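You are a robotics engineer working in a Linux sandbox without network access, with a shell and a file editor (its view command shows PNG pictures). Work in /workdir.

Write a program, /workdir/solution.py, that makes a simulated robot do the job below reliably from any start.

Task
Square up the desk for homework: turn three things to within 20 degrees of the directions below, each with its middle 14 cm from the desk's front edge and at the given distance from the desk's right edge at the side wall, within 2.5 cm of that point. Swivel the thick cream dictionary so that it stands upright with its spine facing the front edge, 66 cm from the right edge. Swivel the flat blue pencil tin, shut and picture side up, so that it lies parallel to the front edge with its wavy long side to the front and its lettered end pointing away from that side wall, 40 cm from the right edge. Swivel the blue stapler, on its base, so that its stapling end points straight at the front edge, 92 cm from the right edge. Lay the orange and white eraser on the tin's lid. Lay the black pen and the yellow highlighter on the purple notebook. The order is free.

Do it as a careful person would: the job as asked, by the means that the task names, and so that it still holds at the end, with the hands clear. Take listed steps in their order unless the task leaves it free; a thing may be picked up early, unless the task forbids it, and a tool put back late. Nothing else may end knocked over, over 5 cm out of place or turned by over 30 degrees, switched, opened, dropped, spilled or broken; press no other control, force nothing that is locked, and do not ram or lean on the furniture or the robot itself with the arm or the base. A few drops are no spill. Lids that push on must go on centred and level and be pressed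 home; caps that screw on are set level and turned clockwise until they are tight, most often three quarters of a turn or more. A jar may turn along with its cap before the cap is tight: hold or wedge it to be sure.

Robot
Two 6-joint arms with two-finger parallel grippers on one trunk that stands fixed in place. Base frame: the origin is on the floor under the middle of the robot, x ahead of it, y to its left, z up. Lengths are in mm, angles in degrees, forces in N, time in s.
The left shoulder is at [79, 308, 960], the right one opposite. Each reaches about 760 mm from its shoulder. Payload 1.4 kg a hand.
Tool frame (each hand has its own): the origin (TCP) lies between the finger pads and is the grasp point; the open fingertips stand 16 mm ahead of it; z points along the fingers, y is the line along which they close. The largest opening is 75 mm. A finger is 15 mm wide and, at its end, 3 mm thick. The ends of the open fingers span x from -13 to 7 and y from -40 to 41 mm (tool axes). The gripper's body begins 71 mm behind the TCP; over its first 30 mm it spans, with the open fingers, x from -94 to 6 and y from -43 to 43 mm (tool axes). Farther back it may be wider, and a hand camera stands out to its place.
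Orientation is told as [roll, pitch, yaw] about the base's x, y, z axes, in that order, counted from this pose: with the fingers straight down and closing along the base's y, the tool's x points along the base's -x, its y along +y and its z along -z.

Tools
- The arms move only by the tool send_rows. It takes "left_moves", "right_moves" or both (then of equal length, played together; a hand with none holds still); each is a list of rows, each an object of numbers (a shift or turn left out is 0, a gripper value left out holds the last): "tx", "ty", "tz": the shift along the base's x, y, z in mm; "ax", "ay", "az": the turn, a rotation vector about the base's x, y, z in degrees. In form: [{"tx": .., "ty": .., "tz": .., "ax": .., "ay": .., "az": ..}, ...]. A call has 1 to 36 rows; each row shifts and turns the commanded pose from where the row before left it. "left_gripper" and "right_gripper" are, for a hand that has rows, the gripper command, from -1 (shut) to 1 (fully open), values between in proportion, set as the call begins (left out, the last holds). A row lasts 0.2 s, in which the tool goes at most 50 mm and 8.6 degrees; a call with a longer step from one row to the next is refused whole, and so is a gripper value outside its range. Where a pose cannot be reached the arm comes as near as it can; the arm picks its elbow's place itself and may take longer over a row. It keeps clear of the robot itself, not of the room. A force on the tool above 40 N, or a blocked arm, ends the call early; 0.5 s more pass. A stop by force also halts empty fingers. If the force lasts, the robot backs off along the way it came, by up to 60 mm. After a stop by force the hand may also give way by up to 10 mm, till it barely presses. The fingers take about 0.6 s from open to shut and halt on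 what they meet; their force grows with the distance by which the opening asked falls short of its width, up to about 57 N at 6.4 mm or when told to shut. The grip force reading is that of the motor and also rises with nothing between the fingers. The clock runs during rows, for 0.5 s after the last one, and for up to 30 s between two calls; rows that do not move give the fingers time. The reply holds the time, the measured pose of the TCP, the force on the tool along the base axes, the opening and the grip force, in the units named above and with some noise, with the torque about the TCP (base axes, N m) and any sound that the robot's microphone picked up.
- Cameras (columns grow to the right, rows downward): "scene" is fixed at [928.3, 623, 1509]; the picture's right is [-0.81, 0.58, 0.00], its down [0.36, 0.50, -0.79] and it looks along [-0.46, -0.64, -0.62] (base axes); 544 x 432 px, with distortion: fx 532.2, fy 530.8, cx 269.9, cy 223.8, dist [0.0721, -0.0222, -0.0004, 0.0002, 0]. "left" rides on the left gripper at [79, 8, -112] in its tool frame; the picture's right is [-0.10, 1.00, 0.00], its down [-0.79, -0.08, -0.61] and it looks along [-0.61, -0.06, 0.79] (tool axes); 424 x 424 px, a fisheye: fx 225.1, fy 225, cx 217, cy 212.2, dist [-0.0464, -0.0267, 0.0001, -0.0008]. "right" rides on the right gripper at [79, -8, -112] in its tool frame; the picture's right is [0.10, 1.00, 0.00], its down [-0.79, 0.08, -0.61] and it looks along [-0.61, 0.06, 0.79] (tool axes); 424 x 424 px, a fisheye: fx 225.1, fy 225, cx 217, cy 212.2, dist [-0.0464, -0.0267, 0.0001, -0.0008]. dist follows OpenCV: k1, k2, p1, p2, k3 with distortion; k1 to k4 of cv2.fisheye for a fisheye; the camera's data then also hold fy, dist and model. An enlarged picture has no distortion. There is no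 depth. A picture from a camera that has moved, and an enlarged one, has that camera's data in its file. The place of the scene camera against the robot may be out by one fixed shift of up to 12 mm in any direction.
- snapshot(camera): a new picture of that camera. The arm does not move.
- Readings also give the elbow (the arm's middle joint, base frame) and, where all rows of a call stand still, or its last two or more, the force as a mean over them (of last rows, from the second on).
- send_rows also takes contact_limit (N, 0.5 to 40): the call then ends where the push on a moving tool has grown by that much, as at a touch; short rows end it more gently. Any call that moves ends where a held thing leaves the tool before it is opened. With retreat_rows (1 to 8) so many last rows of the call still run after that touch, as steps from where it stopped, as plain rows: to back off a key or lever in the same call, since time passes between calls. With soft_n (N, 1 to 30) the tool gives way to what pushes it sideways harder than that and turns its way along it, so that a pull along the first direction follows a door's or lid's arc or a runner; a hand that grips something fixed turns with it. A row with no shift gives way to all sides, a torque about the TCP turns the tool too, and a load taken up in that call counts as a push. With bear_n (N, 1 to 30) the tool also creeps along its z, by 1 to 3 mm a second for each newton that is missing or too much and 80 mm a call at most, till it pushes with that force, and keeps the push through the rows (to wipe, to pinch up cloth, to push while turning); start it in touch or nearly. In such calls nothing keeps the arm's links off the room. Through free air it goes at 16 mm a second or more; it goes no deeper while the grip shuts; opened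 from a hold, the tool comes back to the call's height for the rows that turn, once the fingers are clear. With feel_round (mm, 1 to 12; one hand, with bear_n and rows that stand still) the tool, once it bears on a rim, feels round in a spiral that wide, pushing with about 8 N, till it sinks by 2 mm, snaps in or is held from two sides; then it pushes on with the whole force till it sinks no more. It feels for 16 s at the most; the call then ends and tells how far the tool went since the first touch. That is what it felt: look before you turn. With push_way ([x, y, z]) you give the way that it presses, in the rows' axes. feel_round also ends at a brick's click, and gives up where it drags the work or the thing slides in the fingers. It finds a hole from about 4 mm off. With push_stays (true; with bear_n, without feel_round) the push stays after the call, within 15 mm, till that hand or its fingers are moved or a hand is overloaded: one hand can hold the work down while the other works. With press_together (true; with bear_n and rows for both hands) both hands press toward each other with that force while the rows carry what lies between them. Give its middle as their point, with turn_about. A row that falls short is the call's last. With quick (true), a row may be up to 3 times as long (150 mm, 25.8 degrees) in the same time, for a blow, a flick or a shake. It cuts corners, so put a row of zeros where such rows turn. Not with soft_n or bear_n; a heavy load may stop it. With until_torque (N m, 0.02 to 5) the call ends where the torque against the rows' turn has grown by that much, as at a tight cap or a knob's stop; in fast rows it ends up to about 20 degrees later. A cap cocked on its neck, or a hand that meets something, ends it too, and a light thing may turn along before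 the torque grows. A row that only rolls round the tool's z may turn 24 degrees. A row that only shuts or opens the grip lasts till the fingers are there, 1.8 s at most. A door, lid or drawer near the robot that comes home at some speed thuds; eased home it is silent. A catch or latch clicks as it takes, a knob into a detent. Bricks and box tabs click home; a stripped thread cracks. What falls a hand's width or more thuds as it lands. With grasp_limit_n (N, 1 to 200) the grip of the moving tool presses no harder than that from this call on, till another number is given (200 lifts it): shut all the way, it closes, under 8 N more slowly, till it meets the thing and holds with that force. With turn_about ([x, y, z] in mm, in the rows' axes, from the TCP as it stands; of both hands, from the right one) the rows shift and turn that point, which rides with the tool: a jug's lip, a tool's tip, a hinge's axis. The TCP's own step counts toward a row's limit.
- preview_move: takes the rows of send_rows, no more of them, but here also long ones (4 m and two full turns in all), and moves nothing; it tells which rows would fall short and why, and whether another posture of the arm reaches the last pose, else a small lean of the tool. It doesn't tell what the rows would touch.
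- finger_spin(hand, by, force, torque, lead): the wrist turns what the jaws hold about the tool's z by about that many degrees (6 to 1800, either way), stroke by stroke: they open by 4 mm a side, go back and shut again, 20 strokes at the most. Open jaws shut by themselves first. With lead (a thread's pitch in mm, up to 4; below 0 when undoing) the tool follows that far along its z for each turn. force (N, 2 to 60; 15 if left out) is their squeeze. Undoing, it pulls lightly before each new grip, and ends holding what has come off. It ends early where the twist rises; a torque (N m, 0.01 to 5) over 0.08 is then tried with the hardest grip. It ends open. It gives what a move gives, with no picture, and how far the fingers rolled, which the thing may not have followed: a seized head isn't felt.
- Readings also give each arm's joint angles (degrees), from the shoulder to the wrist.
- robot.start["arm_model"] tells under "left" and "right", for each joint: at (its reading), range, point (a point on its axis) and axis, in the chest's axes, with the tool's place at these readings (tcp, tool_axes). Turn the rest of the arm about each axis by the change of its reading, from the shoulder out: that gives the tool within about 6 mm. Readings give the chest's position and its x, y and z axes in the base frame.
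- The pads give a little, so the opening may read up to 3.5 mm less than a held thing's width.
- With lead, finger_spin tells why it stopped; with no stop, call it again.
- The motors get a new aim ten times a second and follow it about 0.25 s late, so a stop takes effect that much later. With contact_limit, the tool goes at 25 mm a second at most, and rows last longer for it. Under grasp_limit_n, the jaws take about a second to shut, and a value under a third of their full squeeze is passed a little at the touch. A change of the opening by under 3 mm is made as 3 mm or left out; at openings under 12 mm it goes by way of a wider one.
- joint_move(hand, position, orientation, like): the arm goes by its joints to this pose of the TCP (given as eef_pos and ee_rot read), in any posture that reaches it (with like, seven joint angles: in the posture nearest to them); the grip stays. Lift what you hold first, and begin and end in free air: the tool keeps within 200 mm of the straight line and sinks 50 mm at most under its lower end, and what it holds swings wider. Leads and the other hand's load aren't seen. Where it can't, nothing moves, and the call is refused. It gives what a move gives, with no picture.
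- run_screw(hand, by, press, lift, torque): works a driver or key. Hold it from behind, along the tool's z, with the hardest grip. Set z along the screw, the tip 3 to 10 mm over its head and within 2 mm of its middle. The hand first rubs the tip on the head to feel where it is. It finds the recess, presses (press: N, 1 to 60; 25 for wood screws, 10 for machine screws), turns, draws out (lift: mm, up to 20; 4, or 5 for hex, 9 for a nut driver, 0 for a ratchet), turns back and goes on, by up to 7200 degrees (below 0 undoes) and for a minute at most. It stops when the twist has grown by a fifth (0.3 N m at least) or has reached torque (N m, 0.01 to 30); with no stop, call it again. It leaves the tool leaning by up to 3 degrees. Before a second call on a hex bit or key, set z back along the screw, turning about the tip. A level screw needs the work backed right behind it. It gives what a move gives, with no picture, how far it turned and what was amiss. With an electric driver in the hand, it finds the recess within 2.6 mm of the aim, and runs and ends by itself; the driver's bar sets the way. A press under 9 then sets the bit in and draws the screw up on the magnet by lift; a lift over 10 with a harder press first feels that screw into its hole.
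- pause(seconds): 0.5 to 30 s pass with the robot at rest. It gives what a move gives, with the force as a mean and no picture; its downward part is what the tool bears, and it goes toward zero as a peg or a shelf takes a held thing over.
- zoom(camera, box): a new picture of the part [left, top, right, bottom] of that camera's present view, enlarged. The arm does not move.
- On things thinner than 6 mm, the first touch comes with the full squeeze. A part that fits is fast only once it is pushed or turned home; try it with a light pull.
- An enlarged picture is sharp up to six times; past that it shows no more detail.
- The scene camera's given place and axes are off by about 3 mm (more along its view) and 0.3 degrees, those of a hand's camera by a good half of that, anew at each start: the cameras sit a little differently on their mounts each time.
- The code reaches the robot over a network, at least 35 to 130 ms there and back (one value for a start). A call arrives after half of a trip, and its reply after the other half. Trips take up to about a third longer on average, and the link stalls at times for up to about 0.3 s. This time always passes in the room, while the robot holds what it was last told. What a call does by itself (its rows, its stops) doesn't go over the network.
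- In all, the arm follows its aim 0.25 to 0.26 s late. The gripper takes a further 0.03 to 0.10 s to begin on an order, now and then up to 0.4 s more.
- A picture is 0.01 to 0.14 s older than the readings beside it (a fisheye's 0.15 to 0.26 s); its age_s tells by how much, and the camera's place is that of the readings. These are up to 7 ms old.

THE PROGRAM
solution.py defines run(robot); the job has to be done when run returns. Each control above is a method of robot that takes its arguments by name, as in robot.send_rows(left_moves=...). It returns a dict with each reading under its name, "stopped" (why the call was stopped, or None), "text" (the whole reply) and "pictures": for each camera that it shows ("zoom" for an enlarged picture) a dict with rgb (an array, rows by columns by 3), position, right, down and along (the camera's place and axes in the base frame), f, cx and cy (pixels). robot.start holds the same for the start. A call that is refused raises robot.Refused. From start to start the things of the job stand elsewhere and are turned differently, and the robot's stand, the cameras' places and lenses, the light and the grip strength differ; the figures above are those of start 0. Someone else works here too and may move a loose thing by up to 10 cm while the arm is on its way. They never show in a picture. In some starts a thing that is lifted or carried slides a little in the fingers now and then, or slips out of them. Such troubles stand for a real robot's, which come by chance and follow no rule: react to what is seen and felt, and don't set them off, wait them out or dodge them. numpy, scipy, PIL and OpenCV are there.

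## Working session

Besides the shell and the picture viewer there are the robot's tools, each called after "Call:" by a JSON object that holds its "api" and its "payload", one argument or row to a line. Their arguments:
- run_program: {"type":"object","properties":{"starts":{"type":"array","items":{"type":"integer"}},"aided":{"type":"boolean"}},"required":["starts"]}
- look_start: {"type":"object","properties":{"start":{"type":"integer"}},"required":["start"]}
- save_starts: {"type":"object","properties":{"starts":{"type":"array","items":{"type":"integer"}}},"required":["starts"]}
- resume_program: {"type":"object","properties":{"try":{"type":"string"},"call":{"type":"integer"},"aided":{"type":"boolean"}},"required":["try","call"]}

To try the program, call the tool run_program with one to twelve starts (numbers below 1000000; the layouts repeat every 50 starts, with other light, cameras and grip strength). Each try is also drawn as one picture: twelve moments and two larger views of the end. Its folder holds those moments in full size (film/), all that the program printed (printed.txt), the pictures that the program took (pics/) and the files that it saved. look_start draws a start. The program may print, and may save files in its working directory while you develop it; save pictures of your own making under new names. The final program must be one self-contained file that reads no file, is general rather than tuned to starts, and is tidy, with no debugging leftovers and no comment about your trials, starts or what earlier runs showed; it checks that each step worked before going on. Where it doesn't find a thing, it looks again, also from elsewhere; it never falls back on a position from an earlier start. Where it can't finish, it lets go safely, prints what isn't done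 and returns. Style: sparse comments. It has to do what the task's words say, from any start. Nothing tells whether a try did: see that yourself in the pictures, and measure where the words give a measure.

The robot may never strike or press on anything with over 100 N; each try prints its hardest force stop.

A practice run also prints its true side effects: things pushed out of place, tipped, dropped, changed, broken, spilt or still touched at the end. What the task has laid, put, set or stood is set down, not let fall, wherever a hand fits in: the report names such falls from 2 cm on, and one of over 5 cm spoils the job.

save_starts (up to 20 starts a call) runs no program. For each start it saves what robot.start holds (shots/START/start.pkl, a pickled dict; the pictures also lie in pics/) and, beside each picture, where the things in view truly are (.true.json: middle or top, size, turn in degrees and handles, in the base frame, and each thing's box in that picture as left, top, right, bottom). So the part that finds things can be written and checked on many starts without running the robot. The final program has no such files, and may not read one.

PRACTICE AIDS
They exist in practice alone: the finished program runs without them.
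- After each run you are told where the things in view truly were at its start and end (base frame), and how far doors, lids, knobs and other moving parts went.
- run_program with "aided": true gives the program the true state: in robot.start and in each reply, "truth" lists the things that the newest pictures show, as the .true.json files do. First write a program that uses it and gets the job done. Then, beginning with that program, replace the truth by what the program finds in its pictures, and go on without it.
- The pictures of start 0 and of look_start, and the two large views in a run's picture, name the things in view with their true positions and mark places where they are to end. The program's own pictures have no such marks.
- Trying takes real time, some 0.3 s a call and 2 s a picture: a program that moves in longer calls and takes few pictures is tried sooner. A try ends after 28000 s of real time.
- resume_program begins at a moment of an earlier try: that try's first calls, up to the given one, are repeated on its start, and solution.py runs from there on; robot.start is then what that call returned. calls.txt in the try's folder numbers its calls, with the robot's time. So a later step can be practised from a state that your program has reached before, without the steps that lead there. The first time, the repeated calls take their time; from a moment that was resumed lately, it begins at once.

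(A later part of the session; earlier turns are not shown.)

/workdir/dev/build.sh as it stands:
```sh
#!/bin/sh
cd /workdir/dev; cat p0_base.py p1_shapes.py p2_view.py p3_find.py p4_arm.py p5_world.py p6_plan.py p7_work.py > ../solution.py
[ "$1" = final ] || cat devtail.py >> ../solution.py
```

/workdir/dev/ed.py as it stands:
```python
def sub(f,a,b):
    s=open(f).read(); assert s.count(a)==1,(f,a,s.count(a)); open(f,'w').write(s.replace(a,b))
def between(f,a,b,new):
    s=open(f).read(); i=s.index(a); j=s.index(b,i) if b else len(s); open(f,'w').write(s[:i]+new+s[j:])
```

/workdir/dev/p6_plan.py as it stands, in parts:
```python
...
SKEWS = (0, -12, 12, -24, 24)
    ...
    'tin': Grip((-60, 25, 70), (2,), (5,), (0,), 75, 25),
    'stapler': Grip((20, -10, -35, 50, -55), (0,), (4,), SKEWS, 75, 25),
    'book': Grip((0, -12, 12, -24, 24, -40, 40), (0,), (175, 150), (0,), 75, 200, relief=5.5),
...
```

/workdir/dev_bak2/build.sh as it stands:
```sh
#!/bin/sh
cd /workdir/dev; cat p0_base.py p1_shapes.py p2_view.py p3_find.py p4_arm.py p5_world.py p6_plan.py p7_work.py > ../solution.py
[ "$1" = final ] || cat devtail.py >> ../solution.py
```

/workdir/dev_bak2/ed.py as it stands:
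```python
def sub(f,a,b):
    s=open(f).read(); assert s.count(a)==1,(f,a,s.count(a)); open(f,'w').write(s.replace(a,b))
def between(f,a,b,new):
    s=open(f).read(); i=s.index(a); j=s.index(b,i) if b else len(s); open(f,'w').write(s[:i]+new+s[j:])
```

```bash
cd /workdir; cp final_v1.py solution.py; n=$(grep -n "passed its limit" runs/023_start74/trace.txt | head -1 | cut -d: -f1); sed -n "$((n-16)),$((n+8))p" runs/023_start74/trace.txt | sed 's/  */ /g' | cut -c1-170; echo; sed -n '/PLAN stapler/,$p' runs/023_start124/trace.txt | head -30| sed 's/  */ /g' | cut -c1-170; echo; sed -n '/PLAN stapler/,$p' runs/023_start204/trace.txt | head -50| sed 's/  */ /g' | cut -c1-170
```

```text
87 TRUTH book [557. 174. 889. 2.] -> [559. 161. 889. 1.]
87 move l 10 err [ 0.3 12.6 0.8] dq [-0.5 -0.3 0.2 0.6 2.5 -0.5] F [-4. 3. -6.] w 51.9 load 5.5
88 TRUTH book [559. 161. 889. 1.] -> [559. 159. 889. 0.]
88 move l 6 err [ 1.6 14.4 0.9] dq [-0.8 -0.2 0. 0.6 2.4 -0.6] F [-3. 4. -5.] w 51.9 load 5.5
89 move l 4 err [-0.6 2. -1.1] dq [-0.1 0. 0.1 0.2 0.2 -0.2] F [ 1. 0. -0.] w 51.9 
90 TRUTH book [559. 159. 889. 0.] -> [559. 165. 887. 1.]
90 grip (75,) 74.9 0.2
91 move l 6 err [1.9 0.5 1.2] dq [-0.1 0.1 -0.1 -0.3 0.1 0. ] F [-4. 2. -1.] w 74.9 
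92 move l 3 err [ 0.4 0.6 -1.1] dq [ 0.1 0.1 0.1 -0.1 0.5 0.2] F [ 0. 0. -2.] w 74.9 
93 look left boo*:0.89/112 not:0.92/14 tin:0.96/30 sta:0.89/30 pen:0.92/6 era:0.97/12 [562.7 166.6 0.3 0. ] dz 281.8
93 PLAN stapler left lean 40 tip [-55. 0. 4.] skew 12.0 cost 4.7 [651.9 462.1 321.8 0. ] -> [559.8 419. 360.1 0. ]
94 move l 23 err [-1. -1. 2.2] dq [ 0.1 -0.4 0.2 0.2 0.1 -0. ] F [ 0. -1. 0.] w 74.9 
95 look left des:0.99/30 boo:0.86/101 sta*:0.90/46 [643.4 455. 309.7 0. ] dz 131.9
96 move l 4 err [1.3 0.4 1.3] dq [ 0. -0.1 -0.1 -0.2 -0.1 -0.1] F [-7. -4. -1.] w 74.9 
97 look left des:0.99/17 boo:0.85/99 sta*:0.84/42 [643.7 455.4 309.4 0. ] dz 83.5
98 move l 4 err [-2.5 -2. -9.9] dq [-0. 0.9 0.2 0.1 -0.3 -0. ] F [-0. -1. -1.] w 74.9 
99 STOPPED stopped in row 6 (left hand): the force on the tool passed its limit at 40 N (the readings are from after the stop); the commanded pose is now the measured one
100 STOPPED anchor left [599.8, 508.4, 804.2] [600. 509. 804.2] [-2.3, -1.1, 0.1]
101 move l 7 err [-1.2 -0.7 0.3] dq [ 0. -0.6 1.1 -0.4 0. 0.1] F [-7. -4. -0.] w 74.9 
102 move l 3 err [-3.2 -1.2 -4. ] dq [-0.2 0.5 -0.2 1. -0.5 -0.3] F [6. 3. 2.] w 74.9 
103 look left des:1.00/31 boo:0.88/99 sta*:0.87/44 [643.7 455.3 309.8 0. ] dz 124.8
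103 PLAN stapler left lean 40 tip [-55. 0. 4.] skew 12.0 cost 4.5 [651.7 463.5 321.8 0. ] -> [559.6 419. 360.1 0. ]
104 move l 1 err [-0.6 2. -4.3] dq [-0.1 0.5 -0.1 -0.1 0.3 0.2] F [-0. 1. 0.] w 74.9 
105 look left des:0.97/31 boo:0.87/99 sta*:0.86/44 [643.4 453.6 309.8 0. ] dz 123.6
106 move l 4 err [3. 1. 6.9] dq [-0. -0.2 -0.8 0. -0.3 0. ] F [-1. -1. -1.] w 74.9 

100 PLAN stapler left lean 40 tip [-55. 0. 4.] skew 12.0 cost 4.8 [655.1 448.9 320.2 0. ] -> [561.7 415.4 360. 0. ]
101 move l 24 err [-1.3 0.8 2.3] dq [-0.1 -0.2 -0.1 0.4 0.1 0.2] F [-6. -5. -1.] w 74.9 
102 look left des:0.94/31 boo:0.85/100 sta*:0.85/45 [647.5 443.5 309.1 0. ] dz 132.6
103 move l 4 err [1.5 0.3 3. ] dq [ 0. -0.8 1. -1. -0.1 -0.1] F [-8. -5. 0.] w 74.9 
104 look left des:0.94/16 boo:0.81/100 sta*:0.92/42 [647.1 443.5 309. 0. ] dz 84.9
105 move l 1 err [-1.3 -0.7 -6.3] dq [-0.1 0.5 0.4 -0.2 -0.3 -0.2] F [8. 4. 0.] w 74.9 
106 move l 1 err [ 0.6 -2. 1. ] dq [ 0.2 -0.3 0.4 -0.3 0.1 0.4] F [-6. -3. -2.] w 74.9 
107 move l 1 err [1. 0.9 4.8] dq [-0.1 -0. -0.9 0.5 -0.2 -0.2] F [-7. -4. -1.] w 74.9 
108 move l 4 err [-1. 0.2 -3.9] dq [ 0. 0.6 -0.5 0.4 0.3 0.1] F [6. 4. 2.] w 74.9 
109 move l 5 err [-0.3 0.4 0.6] dq [-0.1 -0.1 0.2 -0.1 -0.1 0.1] F [4. 3. 4.] w 74.9 
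110 GONE {'stapler'}
110 look left des:1.00/8 boo:0.81/84 sta:0.23/37 dz 17.1
111 look scene des:1.00/51 boo:0.71/111 sta*:0.44/78 [647.1 442.6 309. 0. ] 
112 grip (0, 25) 38.2 22.0
113 TRUTH stapler [642. 451. 796. -50.] -> [615. 440. 797. -29.]
114 TRUTH stapler [615. 440. 797. -29.] -> [563. 421. 797. -6.]
114 move l 70 err [5. 2.2 1.6] dq [-0.1 0.3 -0. -1.7 -0. 0.2] F [ 1. 2. -2.] w 37.0 
115 TRUTH stapler [563. 421. 797. -6.] -> [559. 419. 797. -6.]
115 move l 4 err [5.9 2.6 2.2] dq [-0.1 0.3 -0.2 -1.7 0. 0.3] F [ 4. 2. -3.] w 37.0 
116 grip (75,) 75.0 0.2
117 move l 7 err [ 0.1 0. -2.7] dq [ 0. 0.4 0.1 -0.4 0. -0. ] F [ 0. -0. -1.] w 75.0 
118 move l 3 err [-1.2 -1.1 -2.2] dq [ 0.1 0.1 0.3 -0. 0.2 0.1] F [ 0. -0. -1.] w 75.0 
119 look left des:1.00/85 boo:0.93/139 sta*:0.86/37 [563.6 412.6 -4.1 0. ] dz 125.2
119 PLAN none []
120 move l 12 err [-1.1 0.6 1. ] dq [-0.1 -0.1 -0.1 0.2 0.2 -0.1] F [ 1. -1. -2.] w 75.0 
121 look scene des:0.97/97 not:0.96/150 tin*:0.95/96 hig*:0.99/58 pen*:0.94/53 era*:0.80/22 [ 620.7 -366.2 -15.5 13. ] 
122 look scene des:1.00/101 boo*:0.87/152 not:0.95/70 tin*:0.95/113 hig*:0.97/51 pen*:0.93/62 era*:0.77/26 [ 620.6 -366.2 -15.5 13. ] 
123 look scene des:1.00/81 boo*:0.87/250 tin*:0.99/51 sta*:0.85/71 [ 620.6 -366.3 -15.5 13. ] 
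124 look scene des:1.00/78 boo*:0.84/165 sta*:0.84/73 [ 620.6 -366.3 -15.5 13. ] 
124 PLAN none []

82 PLAN stapler left lean 40 tip [-55. 0. 4.] skew 24.0 cost 5.9 [674.3 461.6 333.3 0. ] -> [552.3 370.1 360. 0. ]
83 move r 20 err [-0.5 1. -0.4] dq [ 0.2 -0.1 0.2 -0.1 0. 0.2] F [2. 1. 1.] w 75.0 
84 move l 14 err [1.2 2.7 2.9] dq [-0.1 -0.1 -0.3 -0.2 0.3 -0.2] F [-6. -2. -2.] w 75.0 
85 look left boo:0.81/93 sta*:0.90/47 [659.7 442.1 309.5 0. ] dz 125.6
86 move l 4 err [-0. 1.7 1. ] dq [-0.2 -0. -0.1 -0. -0. 0.2] F [-5. -2. 1.] w 75.0 
87 look left boo:0.80/52 sta*:0.85/46 [658.6 442.6 309.2 0. ] dz 85.2
88 move l 4 err [-2.4 0.2 -3.8] dq [-0.1 0.4 -0.2 0.7 -0.2 -0.5] F [-7. -3. 0.] w 75.0 
89 move l 5 err [-1.9 -0.9 -1.4] dq [-0. 0.1 -0.1 0.6 -0.2 0. ] F [-1. -1. 2.] w 75.0 
90 look left boo:0.91/41 sta:0.14/45 dz 15.5
91 TRUTH stapler [669. 442. 796. -50.] -> [677. 445. 796. -40.]
91 grip (0, 25) 36.9 21.2
92 TRUTH stapler [677. 445. 796. -40.] -> [662. 428. 796. -27.]
92 STOPPED stopped in row 25 (left hand): the held thing left the tool; the commanded pose is now the measured one
93 STOPPED anchor left [581.4, 462.2, 810.6] [581.7 461.4 811. ] [0.2, 0.4, -0.6]
94 grip (75,) 75.0 0.1
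95 move l 7 err [-2.2 -0.9 -4.3] dq [ 0. 0.1 0.6 -0.2 0. 0. ] F [-1. 0. -2.] w 75.0 
96 move l 3 err [-1. -0.2 -2. ] dq [ 0. 0.3 -0.4 0.7 0.1 -0.2] F [4. 1. 0.] w 75.0 
97 look left boo:0.85/93 sta*:0.92/38 [652.4 429.3 332.6 0. ] dz 125.7
97 PLAN stapler left lean 30 tip [-55. 0. 4.] skew 0.0 cost 1.4 [652.4 429.3 332.6 0. ] -> [551.9 369.9 360. 0. ]
98 move l 7 err [ 0.5 -1.5 3.7] dq [ 0.1 -0.5 0.2 -0.2 -0. 0.4] F [-7. -2. -2.] w 75.0 
99 look left des:1.00/8 boo:0.80/107 sta*:0.95/44 [654. 428.3 331.7 0. ] dz 134.3
100 move l 4 err [ 0.8 -0.1 1.4] dq [-0.1 -0.4 0.6 -0.6 -0.4 -0.3] F [-8. -4. -1.] w 75.0 
101 look left boo:0.79/76 sta*:0.94/49 [653.9 429. 332.4 0. ] dz 86.1
102 move l 1 err [ 0.1 2. -0.4] dq [-0.2 0.4 -0.7 0.3 0.2 0.2] F [0. 1. 1.] w 75.0 
103 move l 1 err [ 0. -1.1 -3.2] dq [ 0. 0.4 -0.1 0. -0.2 -0.3] F [10. 4. 1.] w 75.0 
104 move l 3 err [-3.1 -0.6 -8.7] dq [-0.1 0.4 1. -0.5 0.1 0.3] F [6. 2. 1.] w 75.0 
105 move l 5 err [-0.4 -0.4 1. ] dq [ 0. -0.4 0.6 -0.3 0.1 -0.1] F [1. 0. 1.] w 75.0 
106 look left boo:0.92/37 sta:0.18/38 dz 19.3
107 grip (0, 25) 37.5 22.7
108 TRUTH stapler [662. 427. 796. -27.] -> [604. 397. 796. -9.]
109 TRUTH stapler [604. 397. 796. -9.] -> [564. 373. 797. 2.]
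109 move l 54 err [1.6 1.3 1. ] dq [-0.1 -0.2 0.3 -0.9 0.3 0.4] F [ 5. 2. -1.] w 37.5 
110 grip (75,) 74.7 0.0
111 move l 7 err [-1.4 -0.2 1.3] dq [-0. -0.4 0.2 0.2 0. -0. ] F [ 0. -0. -2.] w 74.7 
112 move l 3 err [0.8 0.6 0.4] dq [-0.1 0.1 -0.2 -0. 0. -0.1] F [ 7. 0. -0.] w 74.7 
113 look left des:1.00/91 boo:0.92/112 sta*:0.90/42 [556.3 374.4 1.7 0. ] dz 129.8
113 PLAN tin left lean 35 tip [-60. 2. 5.] skew 0.0 cost 3.9 [ 587.1 -113.4 319.7 0. ] -> [ 507.1 -113.4 294.7 0. ]
114 move l 24 err [-1.5 -1.6 3.9] dq [ 0.4 -0.7 0.7 -0.5 0.6 0.3] F [-6. 4. 0.] w 74.7 
115 look left des:0.83/55 boo:0.91/62 not:0.78/25 tin*:0.92/76 hig:0.81/9 era:0.76/20 [ 587. -113.9 319.9 0. ] dz 95.1
116 move l 4 err [-0.9 -0.1 0.7] dq [ 0. -0. -0.3 0.5 -0.1 0.2] F [-9. 8. -1.] w 74.7 
117 look left des:0.94/40 boo:0.90/15 not:0.69/22 tin*:0.87/85 hig:0.73/7 era:0.73/22 [ 587.4 -114.9 320. 0. ] dz 51.4
118 move l 4 err [-0.3 0.7 -1.2] dq [ 0. -0.1 0.3 -0.2 0.2 0. ] F [-3. 2. 1.] w 74.7 
119 move l 1 err [0.2 0.2 0.8] dq [ 0. -0.4 0.7 -0.6 0.1 -0.2] F [1. 0. 1.] w 74.7 
120 look left des:0.95/33 not:0.48/19 tin:0.67/59 era:0.77/21 dz 18.0
121 TRUTH tin [ 596. -115. 791. -40.] -> [ 596. -117. 791. -39.]
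121 grip (0, 25) 63.2 20.9
122 TRUTH tin [ 596. -117. 791. -39.] -> [ 518. -119. 791. -65.]
122 TRUTH eraser [ 589. -110. 811. 156.] -> [ 515. -110. 811. 130.]
122 move l 23 err [ 1.6 -0.8 -1.2] dq [-0. 0. 0.6 -1.3 0. 0.3] F [ 7. -7. -2.] w 62.9 
123 grip (75,) 75.0 0.1
```

```bash
cd /workdir/dev; python - <<'E'
from ed import sub
sub('p6_plan.py',"(0,), (4,), SKEWS, 75, 25),","(0,), (4,), SKEWS, 75, 45),")
E
cd ..; sh dev/build.sh
```

```text
(no output)
```

Call:
{"api": "run_program", "payload": {
  "starts": [204,24,254,174,73,210],
  "aided": true
}}

```text
start 204: the program ran to its end; ended at 284 s after 149 calls; force stops 0; side effects: none; picture: runs/024_start204/film.png
truly, at the start (base frame, mm): book middle [658.0, 73.0, 887.0], turned -45.0 degrees; desk front strip top [555.0, 140.0, 780.0], turned -90.0 degrees; stapler middle [669.0, 442.0, 796.0], turned -50.0 degrees; highlighter middle [455.0, -219.0, 788.0], turned -100.0 degrees; notebook middle [621.0, -415.0, 786.0], turned 55.0 degrees; blue pencil tin middle [596.0, -114.0, 791.0], turned -40.0 degrees; eraser middle [450.0, 89.0, 786.0], turned -81.0 degrees; pen middle [470.0, -400.0, 785.0], turned -90.0 degrees; highlighter cap middle [446.0, -267.0, 788.0], turned -101.0 degrees; pencil tin lid middle [597.0, -112.0, 804.0], turned to -0.0 degrees (shut 0.0, open 130.0); stapler arm middle [670.0, 441.0, 821.0], turned to -0.0 degrees (shut 0.0, open 9.0)
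truly, at the end (base frame, mm): book middle [558.0, 105.0, 887.0], turned -90.0 degrees; desk front strip top [555.0, 140.0, 780.0], turned -90.0 degrees; stapler middle [558.0, 371.0, 796.0], turned 1.0 degrees; highlighter middle [619.0, -434.0, 801.0], turned 159.0 degrees; notebook middle [621.0, -416.0, 786.0], turned 55.0 degrees; blue pencil tin middle [559.0, -152.0, 791.0], turned -89.0 degrees; eraser middle [557.0, -145.0, 811.0], turned 106.0 degrees; pen middle [639.0, -399.0, 799.0], turned -35.0 degrees; pencil tin lid middle [561.0, -152.0, 804.0], turned to -0.0 degrees (shut 0.0, open 130.0); stapler arm middle [560.0, 371.0, 821.0], turned to -0.0 degrees (shut 0.0, open 9.0); highlighter cap middle [574.0, -417.0, 801.0], turned 159.0 degrees
truly, parts that move: pencil tin lid turns from 0 (shut) to 130 (open) degrees: -0 at the start, -0 to 0.1 on the way, -0 at the end; stapler arm turns from 0 (shut) to 9 (open) degrees: -0 at the start, -0 to -0 on the way, -0 at the end; top drawer unit drawer slides from 0 (shut) to 445 (open) mm: 0 at the start, 0 to 0 on the way, 0 at the end; dark brown magazine cover turns from 0 (shut) to 180 (open) degrees: -0 at the start, -0 to -0 on the way, -0 at the end; navy magazine cover turns from 0 (shut) to 180 (open) degrees: -0 at the start, -0 to -0 on the way, -0 at the end; thick reading book cover turns from 0 (shut) to 180 (open) degrees: -0 at the start, -0 to -0 on the way, -0 at the end; middle drawer unit drawer slides from 0 (shut) to 445 (open) mm: 0 at the start, 0 to 0 on the way, 0 at the end; backpack zip pull turns from 0 (shut) to 175 (open) degrees: 25 at the start, 25 to 25 on the way, 25 at the end
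Interrupted: stopped in row 6 (left hand): the held thing left the tool; the commanded pose is now the measured one
Done.
calls 150 pics 44 cpu 29

start 24: the program ran to its end; ended at 233 s after 120 calls; force stops 0; side effects: none; picture: runs/024_start24/film.png
truly, at the start (base frame, mm): book middle [508.0, 230.0, 887.0], turned -45.0 degrees; desk front strip top [555.0, 190.0, 780.0], turned -90.0 degrees; stapler middle [642.0, 451.0, 796.0], turned -50.0 degrees; highlighter middle [455.0, -169.0, 788.0], turned -100.0 degrees; notebook middle [623.0, -344.0, 786.0], turned 60.0 degrees; blue pencil tin middle [579.0, -82.0, 791.0], turned -40.0 degrees; eraser middle [442.0, 76.0, 786.0], turned -79.0 degrees; pen middle [470.0, -350.0, 785.0], turned -90.0 degrees; highlighter cap middle [446.0, -216.0, 788.0], turned -101.0 degrees; pencil tin lid middle [580.0, -80.0, 804.0], turned to -0.0 degrees (shut 0.0, open 130.0); stapler arm middle [643.0, 450.0, 821.0], turned to -0.0 degrees (shut 0.0, open 9.0)
truly, at the end (base frame, mm): book middle [559.0, 167.0, 887.0], turned -90.0 degrees; desk front strip top [555.0, 190.0, 780.0], turned -90.0 degrees; stapler middle [558.0, 416.0, 796.0], turned -3.0 degrees; highlighter middle [624.0, -364.0, 801.0], turned 164.0 degrees; notebook middle [623.0, -345.0, 786.0], turned 60.0 degrees; blue pencil tin middle [561.0, -96.0, 791.0], turned -83.0 degrees; eraser middle [557.0, -105.0, 811.0], turned -98.0 degrees; pen middle [636.0, -321.0, 798.0], turned -30.0 degrees; highlighter cap middle [577.0, -351.0, 801.0], turned 165.0 degrees; pencil tin lid middle [562.0, -95.0, 804.0], turned to -0.0 degrees (shut 0.0, open 130.0); stapler arm middle [559.0, 416.0, 821.0], turned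 to -0.0 degrees (shut 0.0, open 9.0)
truly, parts that move: pencil tin lid turns from 0 (shut) to 130 (open) degrees: -0 at the start, -0 to 0.1 on the way, -0 at the end; stapler arm turns from 0 (shut) to 9 (open) degrees: -0 at the start, -0 to 0.1 on the way, -0 at the end; top drawer unit drawer slides from 0 (shut) to 445 (open) mm: 0 at the start, 0 to 0 on the way, 0 at the end; dark brown magazine cover turns from 0 (shut) to 180 (open) degrees: -0 at the start, -0 to -0 on the way, -0 at the end; navy magazine cover turns from 0 (shut) to 180 (open) degrees: -0 at the start, -0 to -0 on the way, -0 at the end; thick reading book cover turns from 0 (shut) to 180 (open) degrees: -0 at the start, -0 to -0 on the way, -0 at the end; middle drawer unit drawer slides from 0 (shut) to 445 (open) mm: 0 at the start, 0 to 0 on the way, 0 at the end; white basketball magazine cover turns from 0 (shut) to 180 (open) degrees: -0 at the start, -0 to -0 on the way, -0 at the end
Done.
calls 121 pics 38 cpu 25

start 254: the program ran to its end; ended at 275 s after 145 calls; force stops 0; side effects: none; picture: runs/024_start254/film.png
truly, at the start (base frame, mm): book middle [658.0, 73.0, 887.0], turned -45.0 degrees; desk front strip top [555.0, 140.0, 780.0], turned -90.0 degrees; stapler middle [669.0, 442.0, 796.0], turned -50.0 degrees; highlighter middle [455.0, -219.0, 788.0], turned -100.0 degrees; notebook middle [621.0, -415.0, 786.0], turned 55.0 degrees; blue pencil tin middle [596.0, -114.0, 791.0], turned -40.0 degrees; eraser middle [450.0, 89.0, 786.0], turned -81.0 degrees; pen middle [470.0, -400.0, 785.0], turned -90.0 degrees; highlighter cap middle [446.0, -267.0, 788.0], turned -101.0 degrees; pencil tin lid middle [597.0, -112.0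, 804.0], turned to -0.0 degrees (shut 0.0, open 130.0)
truly, at the end (base frame, mm): book middle [561.0, 99.0, 887.0], turned -91.0 degrees; desk front strip top [555.0, 140.0, 780.0], turned -90.0 degrees; stapler middle [564.0, 369.0, 796.0], turned 1.0 degrees; highlighter middle [624.0, -439.0, 801.0], turned 159.0 degrees; notebook middle [621.0, -416.0, 786.0], turned 55.0 degrees; blue pencil tin middle [559.0, -154.0, 791.0], turned -88.0 degrees; eraser middle [558.0, -146.0, 811.0], turned 107.0 degrees; pen middle [638.0, -394.0, 798.0], turned -35.0 degrees; stapler arm middle [565.0, 369.0, 821.0], turned to -0.0 degrees (shut 0.0, open 9.0); pencil tin lid middle [561.0, -153.0, 804.0], turned to -0.0 degrees (shut 0.0, open 130.0); highlighter cap middle [578.0, -422.0, 801.0], turned 160.0 degrees
truly, parts that move: pencil tin lid turns from 0 (shut) to 130 (open) degrees: -0 at the start, -0 to -0 on the way, -0 at the end; stapler arm turns from 0 (shut) to 9 (open) degrees: -0 at the start, -0 to -0 on the way, -0 at the end; top drawer unit drawer slides from 0 (shut) to 445 (open) mm: 0 at the start, 0 to 0 on the way, 0 at the end; dark brown magazine cover turns from 0 (shut) to 180 (open) degrees: -0 at the start, -0 to -0 on the way, -0 at the end; navy magazine cover turns from 0 (shut) to 180 (open) degrees: -0 at the start, -0 to -0 on the way, -0 at the end; thick reading book cover turns from 0 (shut) to 180 (open) degrees: -0 at the start, -0 to -0 on the way, -0 at the end; middle drawer unit drawer slides from 0 (shut) to 445 (open) mm: 0 at the start, 0 to 0 on the way, 0 at the end; document case lid turns from 0 (shut) to 175 (open) degrees: -0 at the start, -0 to -0 on the way, -0 at the end
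Interrupted: stopped in row 22 (left hand): the held thing left the tool; the commanded pose is now the measured one
Done.
calls 146 pics 45 cpu 30

start 174: the program ran to its end; ended at 234 s after 118 calls; force stops 0; side effects: none; picture: runs/024_start174/film.png
truly, at the start (base frame, mm): book middle [508.0, 230.0, 887.0], turned -45.0 degrees; desk front strip top [555.0, 190.0, 780.0], turned -90.0 degrees; stapler middle [642.0, 451.0, 796.0], turned -50.0 degrees; highlighter middle [455.0, -169.0, 788.0], turned -100.0 degrees; notebook middle [623.0, -344.0, 786.0], turned 60.0 degrees; blue pencil tin middle [579.0, -82.0, 791.0], turned -40.0 degrees; eraser middle [442.0, 76.0, 786.0], turned -79.0 degrees; pen middle [470.0, -350.0, 785.0], turned -90.0 degrees; highlighter cap middle [446.0, -216.0, 788.0], turned -101.0 degrees; pencil tin lid middle [580.0, -80.0, 804.0], turned to -0.0 degrees (shut 0.0, open 130.0); stapler arm middle [643.0, 450.0, 821.0], turned to -0.0 degrees (shut 0.0, open 9.0)
truly, at the end (base frame, mm): book middle [562.0, 163.0, 887.0], turned -89.0 degrees; desk front strip top [555.0, 190.0, 780.0], turned -90.0 degrees; stapler middle [558.0, 411.0, 796.0], turned -6.0 degrees; highlighter middle [624.0, -365.0, 801.0], turned 165.0 degrees; notebook middle [623.0, -345.0, 786.0], turned 60.0 degrees; blue pencil tin middle [560.0, -95.0, 791.0], turned -83.0 degrees; eraser middle [555.0, -80.0, 811.0], turned 113.0 degrees; pen middle [639.0, -322.0, 798.0], turned -30.0 degrees; highlighter cap middle [577.0, -352.0, 801.0], turned 165.0 degrees; pencil tin lid middle [561.0, -94.0, 804.0], turned to -0.0 degrees (shut 0.0, open 130.0); stapler arm middle [559.0, 411.0, 821.0],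 turned to -0.0 degrees (shut 0.0, open 9.0)
truly, parts that move: pencil tin lid turns from 0 (shut) to 130 (open) degrees: -0 at the start, -0 to 0.1 on the way, -0 at the end; stapler arm turns from 0 (shut) to 9 (open) degrees: -0 at the start, -0 to -0 on the way, -0 at the end; top drawer unit drawer slides from 0 (shut) to 445 (open) mm: 0 at the start, 0 to 0 on the way, 0 at the end; dark brown magazine cover turns from 0 (shut) to 180 (open) degrees: -0 at the start, -0 to -0 on the way, -0 at the end; navy magazine cover turns from 0 (shut) to 180 (open) degrees: -0 at the start, -0 to -0 on the way, -0 at the end; thick reading book cover turns from 0 (shut) to 180 (open) degrees: -0 at the start, -0 to -0 on the way, -0 at the end; middle drawer unit drawer slides from 0 (shut) to 445 (open) mm: 0 at the start, 0 to 0 on the way, 0 at the end; white basketball magazine cover turns from 0 (shut) to 180 (open) degrees: -0 at the start, -0 to -0 on the way, -0 at the end
Done.
calls 119 pics 37 cpu 29

start 73: the program ran to its end; ended at 237 s after 123 calls; force stops 0; side effects: none; picture: runs/024_start73/film.png
truly, at the start (base frame, mm): book middle [549.0, 256.0, 887.0], turned -45.0 degrees; desk front strip top [555.0, 190.0, 780.0], turned -90.0 degrees; stapler middle [676.0, 419.0, 796.0], turned -50.0 degrees; highlighter middle [455.0, -169.0, 788.0], turned -100.0 degrees; notebook middle [647.0, -374.0, 786.0], turned 20.0 degrees; blue pencil tin middle [595.0, -113.0, 791.0], turned -40.0 degrees; eraser middle [441.0, 109.0, 786.0], turned -79.0 degrees; pen middle [484.0, -322.0, 785.0], turned -113.0 degrees; highlighter cap middle [446.0, -217.0, 788.0], turned -101.0 degrees; pencil tin lid middle [596.0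, -111.0, 804.0], turned to -0.0 degrees (shut 0.0, open 130.0)
truly, at the end (base frame, mm): book middle [557.0, 164.0, 887.0], turned -89.0 degrees; desk front strip top [555.0, 190.0, 780.0], turned -90.0 degrees; stapler middle [564.0, 414.0, 796.0], turned -2.0 degrees; highlighter middle [648.0, -341.0, 801.0], turned -55.0 degrees; notebook middle [648.0, -374.0, 786.0], turned 20.0 degrees; blue pencil tin middle [558.0, -102.0, 791.0], turned -84.0 degrees; eraser middle [553.0, -109.0, 811.0], turned -83.0 degrees; pen middle [652.0, -395.0, 798.0], turned -175.0 degrees; stapler arm middle [566.0, 414.0, 821.0], turned to -0.0 degrees (shut 0.0, open 9.0); pencil tin lid middle [559.0, -102.0, 804.0], turned to -0.0 degrees (shut 0.0, open 130.0); highlighter cap middle [602.0, -358.0, 801.0], turned -113.0 degrees
truly, parts that move: pencil tin lid turns from 0 (shut) to 130 (open) degrees: -0 at the start, -0 to 0.1 on the way, -0 at the end; top drawer unit drawer slides from 0 (shut) to 445 (open) mm: 0 at the start, 0 to 0 on the way, 0 at the end; dark brown magazine cover turns from 0 (shut) to 180 (open) degrees: -0 at the start, -0 to -0 on the way, -0 at the end; navy magazine cover turns from 0 (shut) to 180 (open) degrees: -0 at the start, -0 to -0 on the way, -0 at the end; thick reading book cover turns from 0 (shut) to 180 (open) degrees: -0 at the start, -0 to -0 on the way, -0 at the end; backpack zip pull turns from 0 (shut) to 175 (open) degrees: 25 at the start, 24.9 to 25 on the way, 24.9 at the end; light switch rocker turns from -7 (shut) to 7 (open) degrees: 7 at the start, 7 to 7 on the way, 7 at the end; second light switch rocker turns from -7 (shut) to 7 (open) degrees: 7 at the start, 7 to 7 on the way, 7 at the end
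Done.
calls 124 pics 39 cpu 29

start 210: the program ran to its end; ended at 250 s after 133 calls; force stops 0; side effects: none; picture: runs/024_start210/film.png
truly, at the start (base frame, mm): book middle [560.0, 87.0, 887.0], turned -45.0 degrees; desk front strip top [555.0, 190.0, 780.0], turned -90.0 degrees; stapler middle [664.0, 330.0, 796.0], turned -50.0 degrees; highlighter middle [455.0, -169.0, 788.0], turned -100.0 degrees; notebook middle [579.0, -360.0, 786.0], turned 174.0 degrees; blue pencil tin middle [596.0, -102.0, 791.0], turned -40.0 degrees; eraser middle [454.0, 55.0, 786.0], turned 102.0 degrees; pen middle [470.0, -350.0, 785.0], turned -90.0 degrees; highlighter cap middle [446.0, -216.0, 788.0], turned -101.0 degrees; pencil tin lid middle [597.0, -100.0, 804.0], turned to -0.0 degrees (shut 0.0, open 130.0); stapler arm middle [665.0, 329.0, 821.0], turned to -0.0 degrees (shut 0.0, open 9.0)
truly, at the end (base frame, mm): book middle [557.0, 158.0, 887.0], turned -91.0 degrees; desk front strip top [555.0, 190.0, 780.0], turned -90.0 degrees; stapler middle [569.0, 413.0, 796.0], turned -1.0 degrees; highlighter middle [559.0, -340.0, 801.0], turned -107.0 degrees; notebook middle [579.0, -360.0, 786.0], turned 174.0 degrees; blue pencil tin middle [560.0, -104.0, 791.0], turned -89.0 degrees; eraser middle [571.0, -109.0, 811.0], turned -73.0 degrees; pen middle [596.0, -372.0, 798.0], turned -125.0 degrees; highlighter cap middle [542.0, -386.0, 801.0], turned -110.0 degrees; stapler arm middle [571.0, 413.0, 821.0], turned to -0.0 degrees (shut 0.0, open 9.0); pencil tin lid middle [561.0, -103.0, 804.0], turned to -0.0 degrees (shut 0.0, open 130.0)
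truly, parts that move: pencil tin lid turns from 0 (shut) to 130 (open) degrees: -0 at the start, -0 to -0 on the way, -0 at the end; stapler arm turns from 0 (shut) to 9 (open) degrees: -0 at the start, -0 to -0 on the way, -0 at the end; top drawer unit drawer slides from 0 (shut) to 445 (open) mm: 0 at the start, 0 to 0 on the way, 0 at the end; dark brown magazine cover turns from 0 (shut) to 180 (open) degrees: -0 at the start, -0 to -0 on the way, -0 at the end; navy magazine cover turns from 0 (shut) to 180 (open) degrees: -0 at the start, -0 to -0 on the way, -0 at the end; thick reading book cover turns from 0 (shut) to 180 (open) degrees: -0 at the start, -0 to -0 on the way, -0 at the end; backpack zip pull turns from 0 (shut) to 175 (open) degrees: 25 at the start, 25 to 25 on the way, 25 at the end; document case lid turns from 0 (shut) to 175 (open) degrees: -0 at the start, -0 to -0 on the way, -0 at the end
Done.
calls 134 pics 42 cpu 31
```

```bash
cd /workdir; cp final_v1.py solution.py; for s in 204 254 24 174 73; do echo == $s; sed -n '/PLAN stapler/,$p' runs/024_start$s/trace.txt | grep "PLAN stapler\|TRUTH stapler\|grip (0\|STOPPED s\|dz 1[0-9]\." | head -14 | sed 's/  */ /g' | cut -c1-140; done; ls runs/024_start254/pics | grep left.png | tr '\n' ' '
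```

```text
== 204
80 PLAN stapler left lean 40 tip [-55. 0. 4.] skew 24.0 cost 5.9 [673.6 462.2 333.3 0. ] -> [551.5 371.8 360. 0. ]
88 look left boo:0.90/39 sta:0.20/46 dz 17.7
89 TRUTH stapler [669. 442. 796. -50.] -> [679. 446. 796. -39.]
89 grip (0, 45) 35.0 42.6
90 TRUTH stapler [679. 446. 796. -39.] -> [635. 415. 797. -23.]
91 TRUTH stapler [635. 415. 797. -23.] -> [634. 408. 796. -19.]
91 STOPPED stopped in row 6 (left hand): the held thing left the tool; the commanded pose is now the measured one
96 PLAN stapler left lean 25 tip [-35. 0. 4.] skew 0.0 cost 0.9 [625.3 410.3 340.5 0. ] -> [551.4 371.6 360. 0. ]
106 grip (0, 45) 37.2 41.9
107 TRUTH stapler [634. 408. 796. -19.] -> [563. 372. 796. 1.]
108 TRUTH stapler [563. 372. 796. 1.] -> [558. 371. 796. 1.]
120 look left des:0.94/33 not:0.53/18 tin:0.72/58 era:0.70/21 dz 15.8
121 grip (0, 25) 62.9 22.0
139 grip (0, 25) 62.3 22.5
== 254
80 PLAN stapler left lean 40 tip [-55. 0. 4.] skew 24.0 cost 5.9 [676.8 463.5 333.5 0. ] -> [554.5 367.4 360.3 0. ]
91 look left boo:0.83/41 sta:0.23/47 dz 16.8
92 TRUTH stapler [669. 442. 796. -50.] -> [676. 444. 796. -40.]
92 grip (0, 45) 35.9 43.2
93 TRUTH stapler [676. 444. 796. -40.] -> [667. 430. 796. -28.]
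93 STOPPED stopped in row 22 (left hand): the held thing left the tool; the commanded pose is now the measured one
98 PLAN stapler left lean 30 tip [-55. 0. 4.] skew 0.0 cost 1.5 [655.2 434.8 -27.8 0. ] -> [552.2 368.5 0.4 0. ]
106 grip (0, 45) 37.4 42.9
107 TRUTH stapler [667. 429. 796. -28.] -> [615. 400. 796. -11.]
108 TRUTH stapler [615. 400. 796. -11.] -> [567. 370. 796. 2.]
109 TRUTH stapler [567. 370. 796. 2.] -> [564. 369. 796. 1.]
120 look left des:0.95/34 boo:0.93/9 not:0.55/18 tin:0.78/58 era:0.69/21 dz 16.7
121 grip (0, 25) 63.1 21.3
134 look right des:0.99/46 boo:0.99/68 tin:0.84/113 era:0.86/58 dz 17.7
== 24
98 PLAN stapler left lean 40 tip [-55. 0. 4.] skew 12.0 cost 5.0 [651.3 451.7 321.1 0. ] -> [560.7 413.9 360.1 0. ]
107 look left des:0.77/9 boo:0.67/84 sta:0.51/37 dz 18.0
108 TRUTH stapler [642. 451. 796. -50.] -> [645. 452. 797. -47.]
108 grip (0, 45) 38.3 44.6
109 TRUTH stapler [645. 452. 797. -47.] -> [620. 443. 797. -26.]
110 TRUTH stapler [620. 443. 797. -26.] -> [566. 418. 797. -3.]
111 TRUTH stapler [566. 418. 797. -3.] -> [557. 415. 797. -3.]
== 174
97 PLAN stapler left lean 40 tip [-55. 0. 4.] skew 12.0 cost 4.4 [650.1 451. 321.4 0. ] -> [557.5 408.8 359.9 0. ]
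104 look left des:1.00/9 boo:0.80/81 sta:0.33/37 dz 17.2
106 grip (0, 45) 38.1 40.2
107 TRUTH stapler [642. 451. 796. -50.] -> [617. 439. 797. -30.]
108 TRUTH stapler [617. 439. 797. -30.] -> [566. 413. 797. -7.]
109 TRUTH stapler [566. 413. 797. -7.] -> [558. 411. 797. -6.]
== 73
101 PLAN stapler left lean 40 tip [-35. 0. 4.] skew 24.0 DARING cost 6.4 [685.4 423.4 333.4 0. ] -> [560.2 413. 359.9 0. ]
109 look left boo:0.77/36 sta:0.30/54 dz 15.5
111 TRUTH stapler [676. 419. 796. -50.] -> [686. 421. 796. -34.]
111 grip (0, 45) 38.2 41.8
112 TRUTH stapler [686. 421. 796. -34.] -> [625. 419. 796. -14.]
113 TRUTH stapler [625. 419. 796. -14.] -> [570. 415. 796. -2.]
114 TRUTH stapler [570. 415. 796. -2.] -> [564. 414. 796. -2.]
000_left.png 104_left.png 106_left.png 113_left.png 121_left.png 123_left.png 126_left.png 129_left.png 139_left.png 141_left.png 143_left.png 147_left.png 154_left.png 
```

```bash
cd /workdir/dev; python - <<'E'
from ed import sub
sub('p6_plan.py',"(0,), (4,), SKEWS, 75, 45),","(0,), (4,), SKEWS, 75, 25),")
E
cd ..; sh dev/build.sh final; cp solution.py final_v2.py; diff final_v1.py solution.py
```

```text
1056,1057c1056,1058
<     z = grasp[1][..., 2]
<     pivot = grasp[0] + grasp[1] @ TIP + z * (depth(name, grasp) / 2 / np.minimum(z[..., 2], -0.5))[..., None]
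---
>     z, tip = grasp[1][..., 2], grasp[0] + grasp[1] @ TIP
>     top = tip + z * (depth(name, grasp) / np.minimum(z[..., 2], -0.5))[..., None]
>     pivot = np.where(np.abs(top[..., :1]) < SHAPES[name].size[0] / 2, (tip + top) / 2, tip)
```

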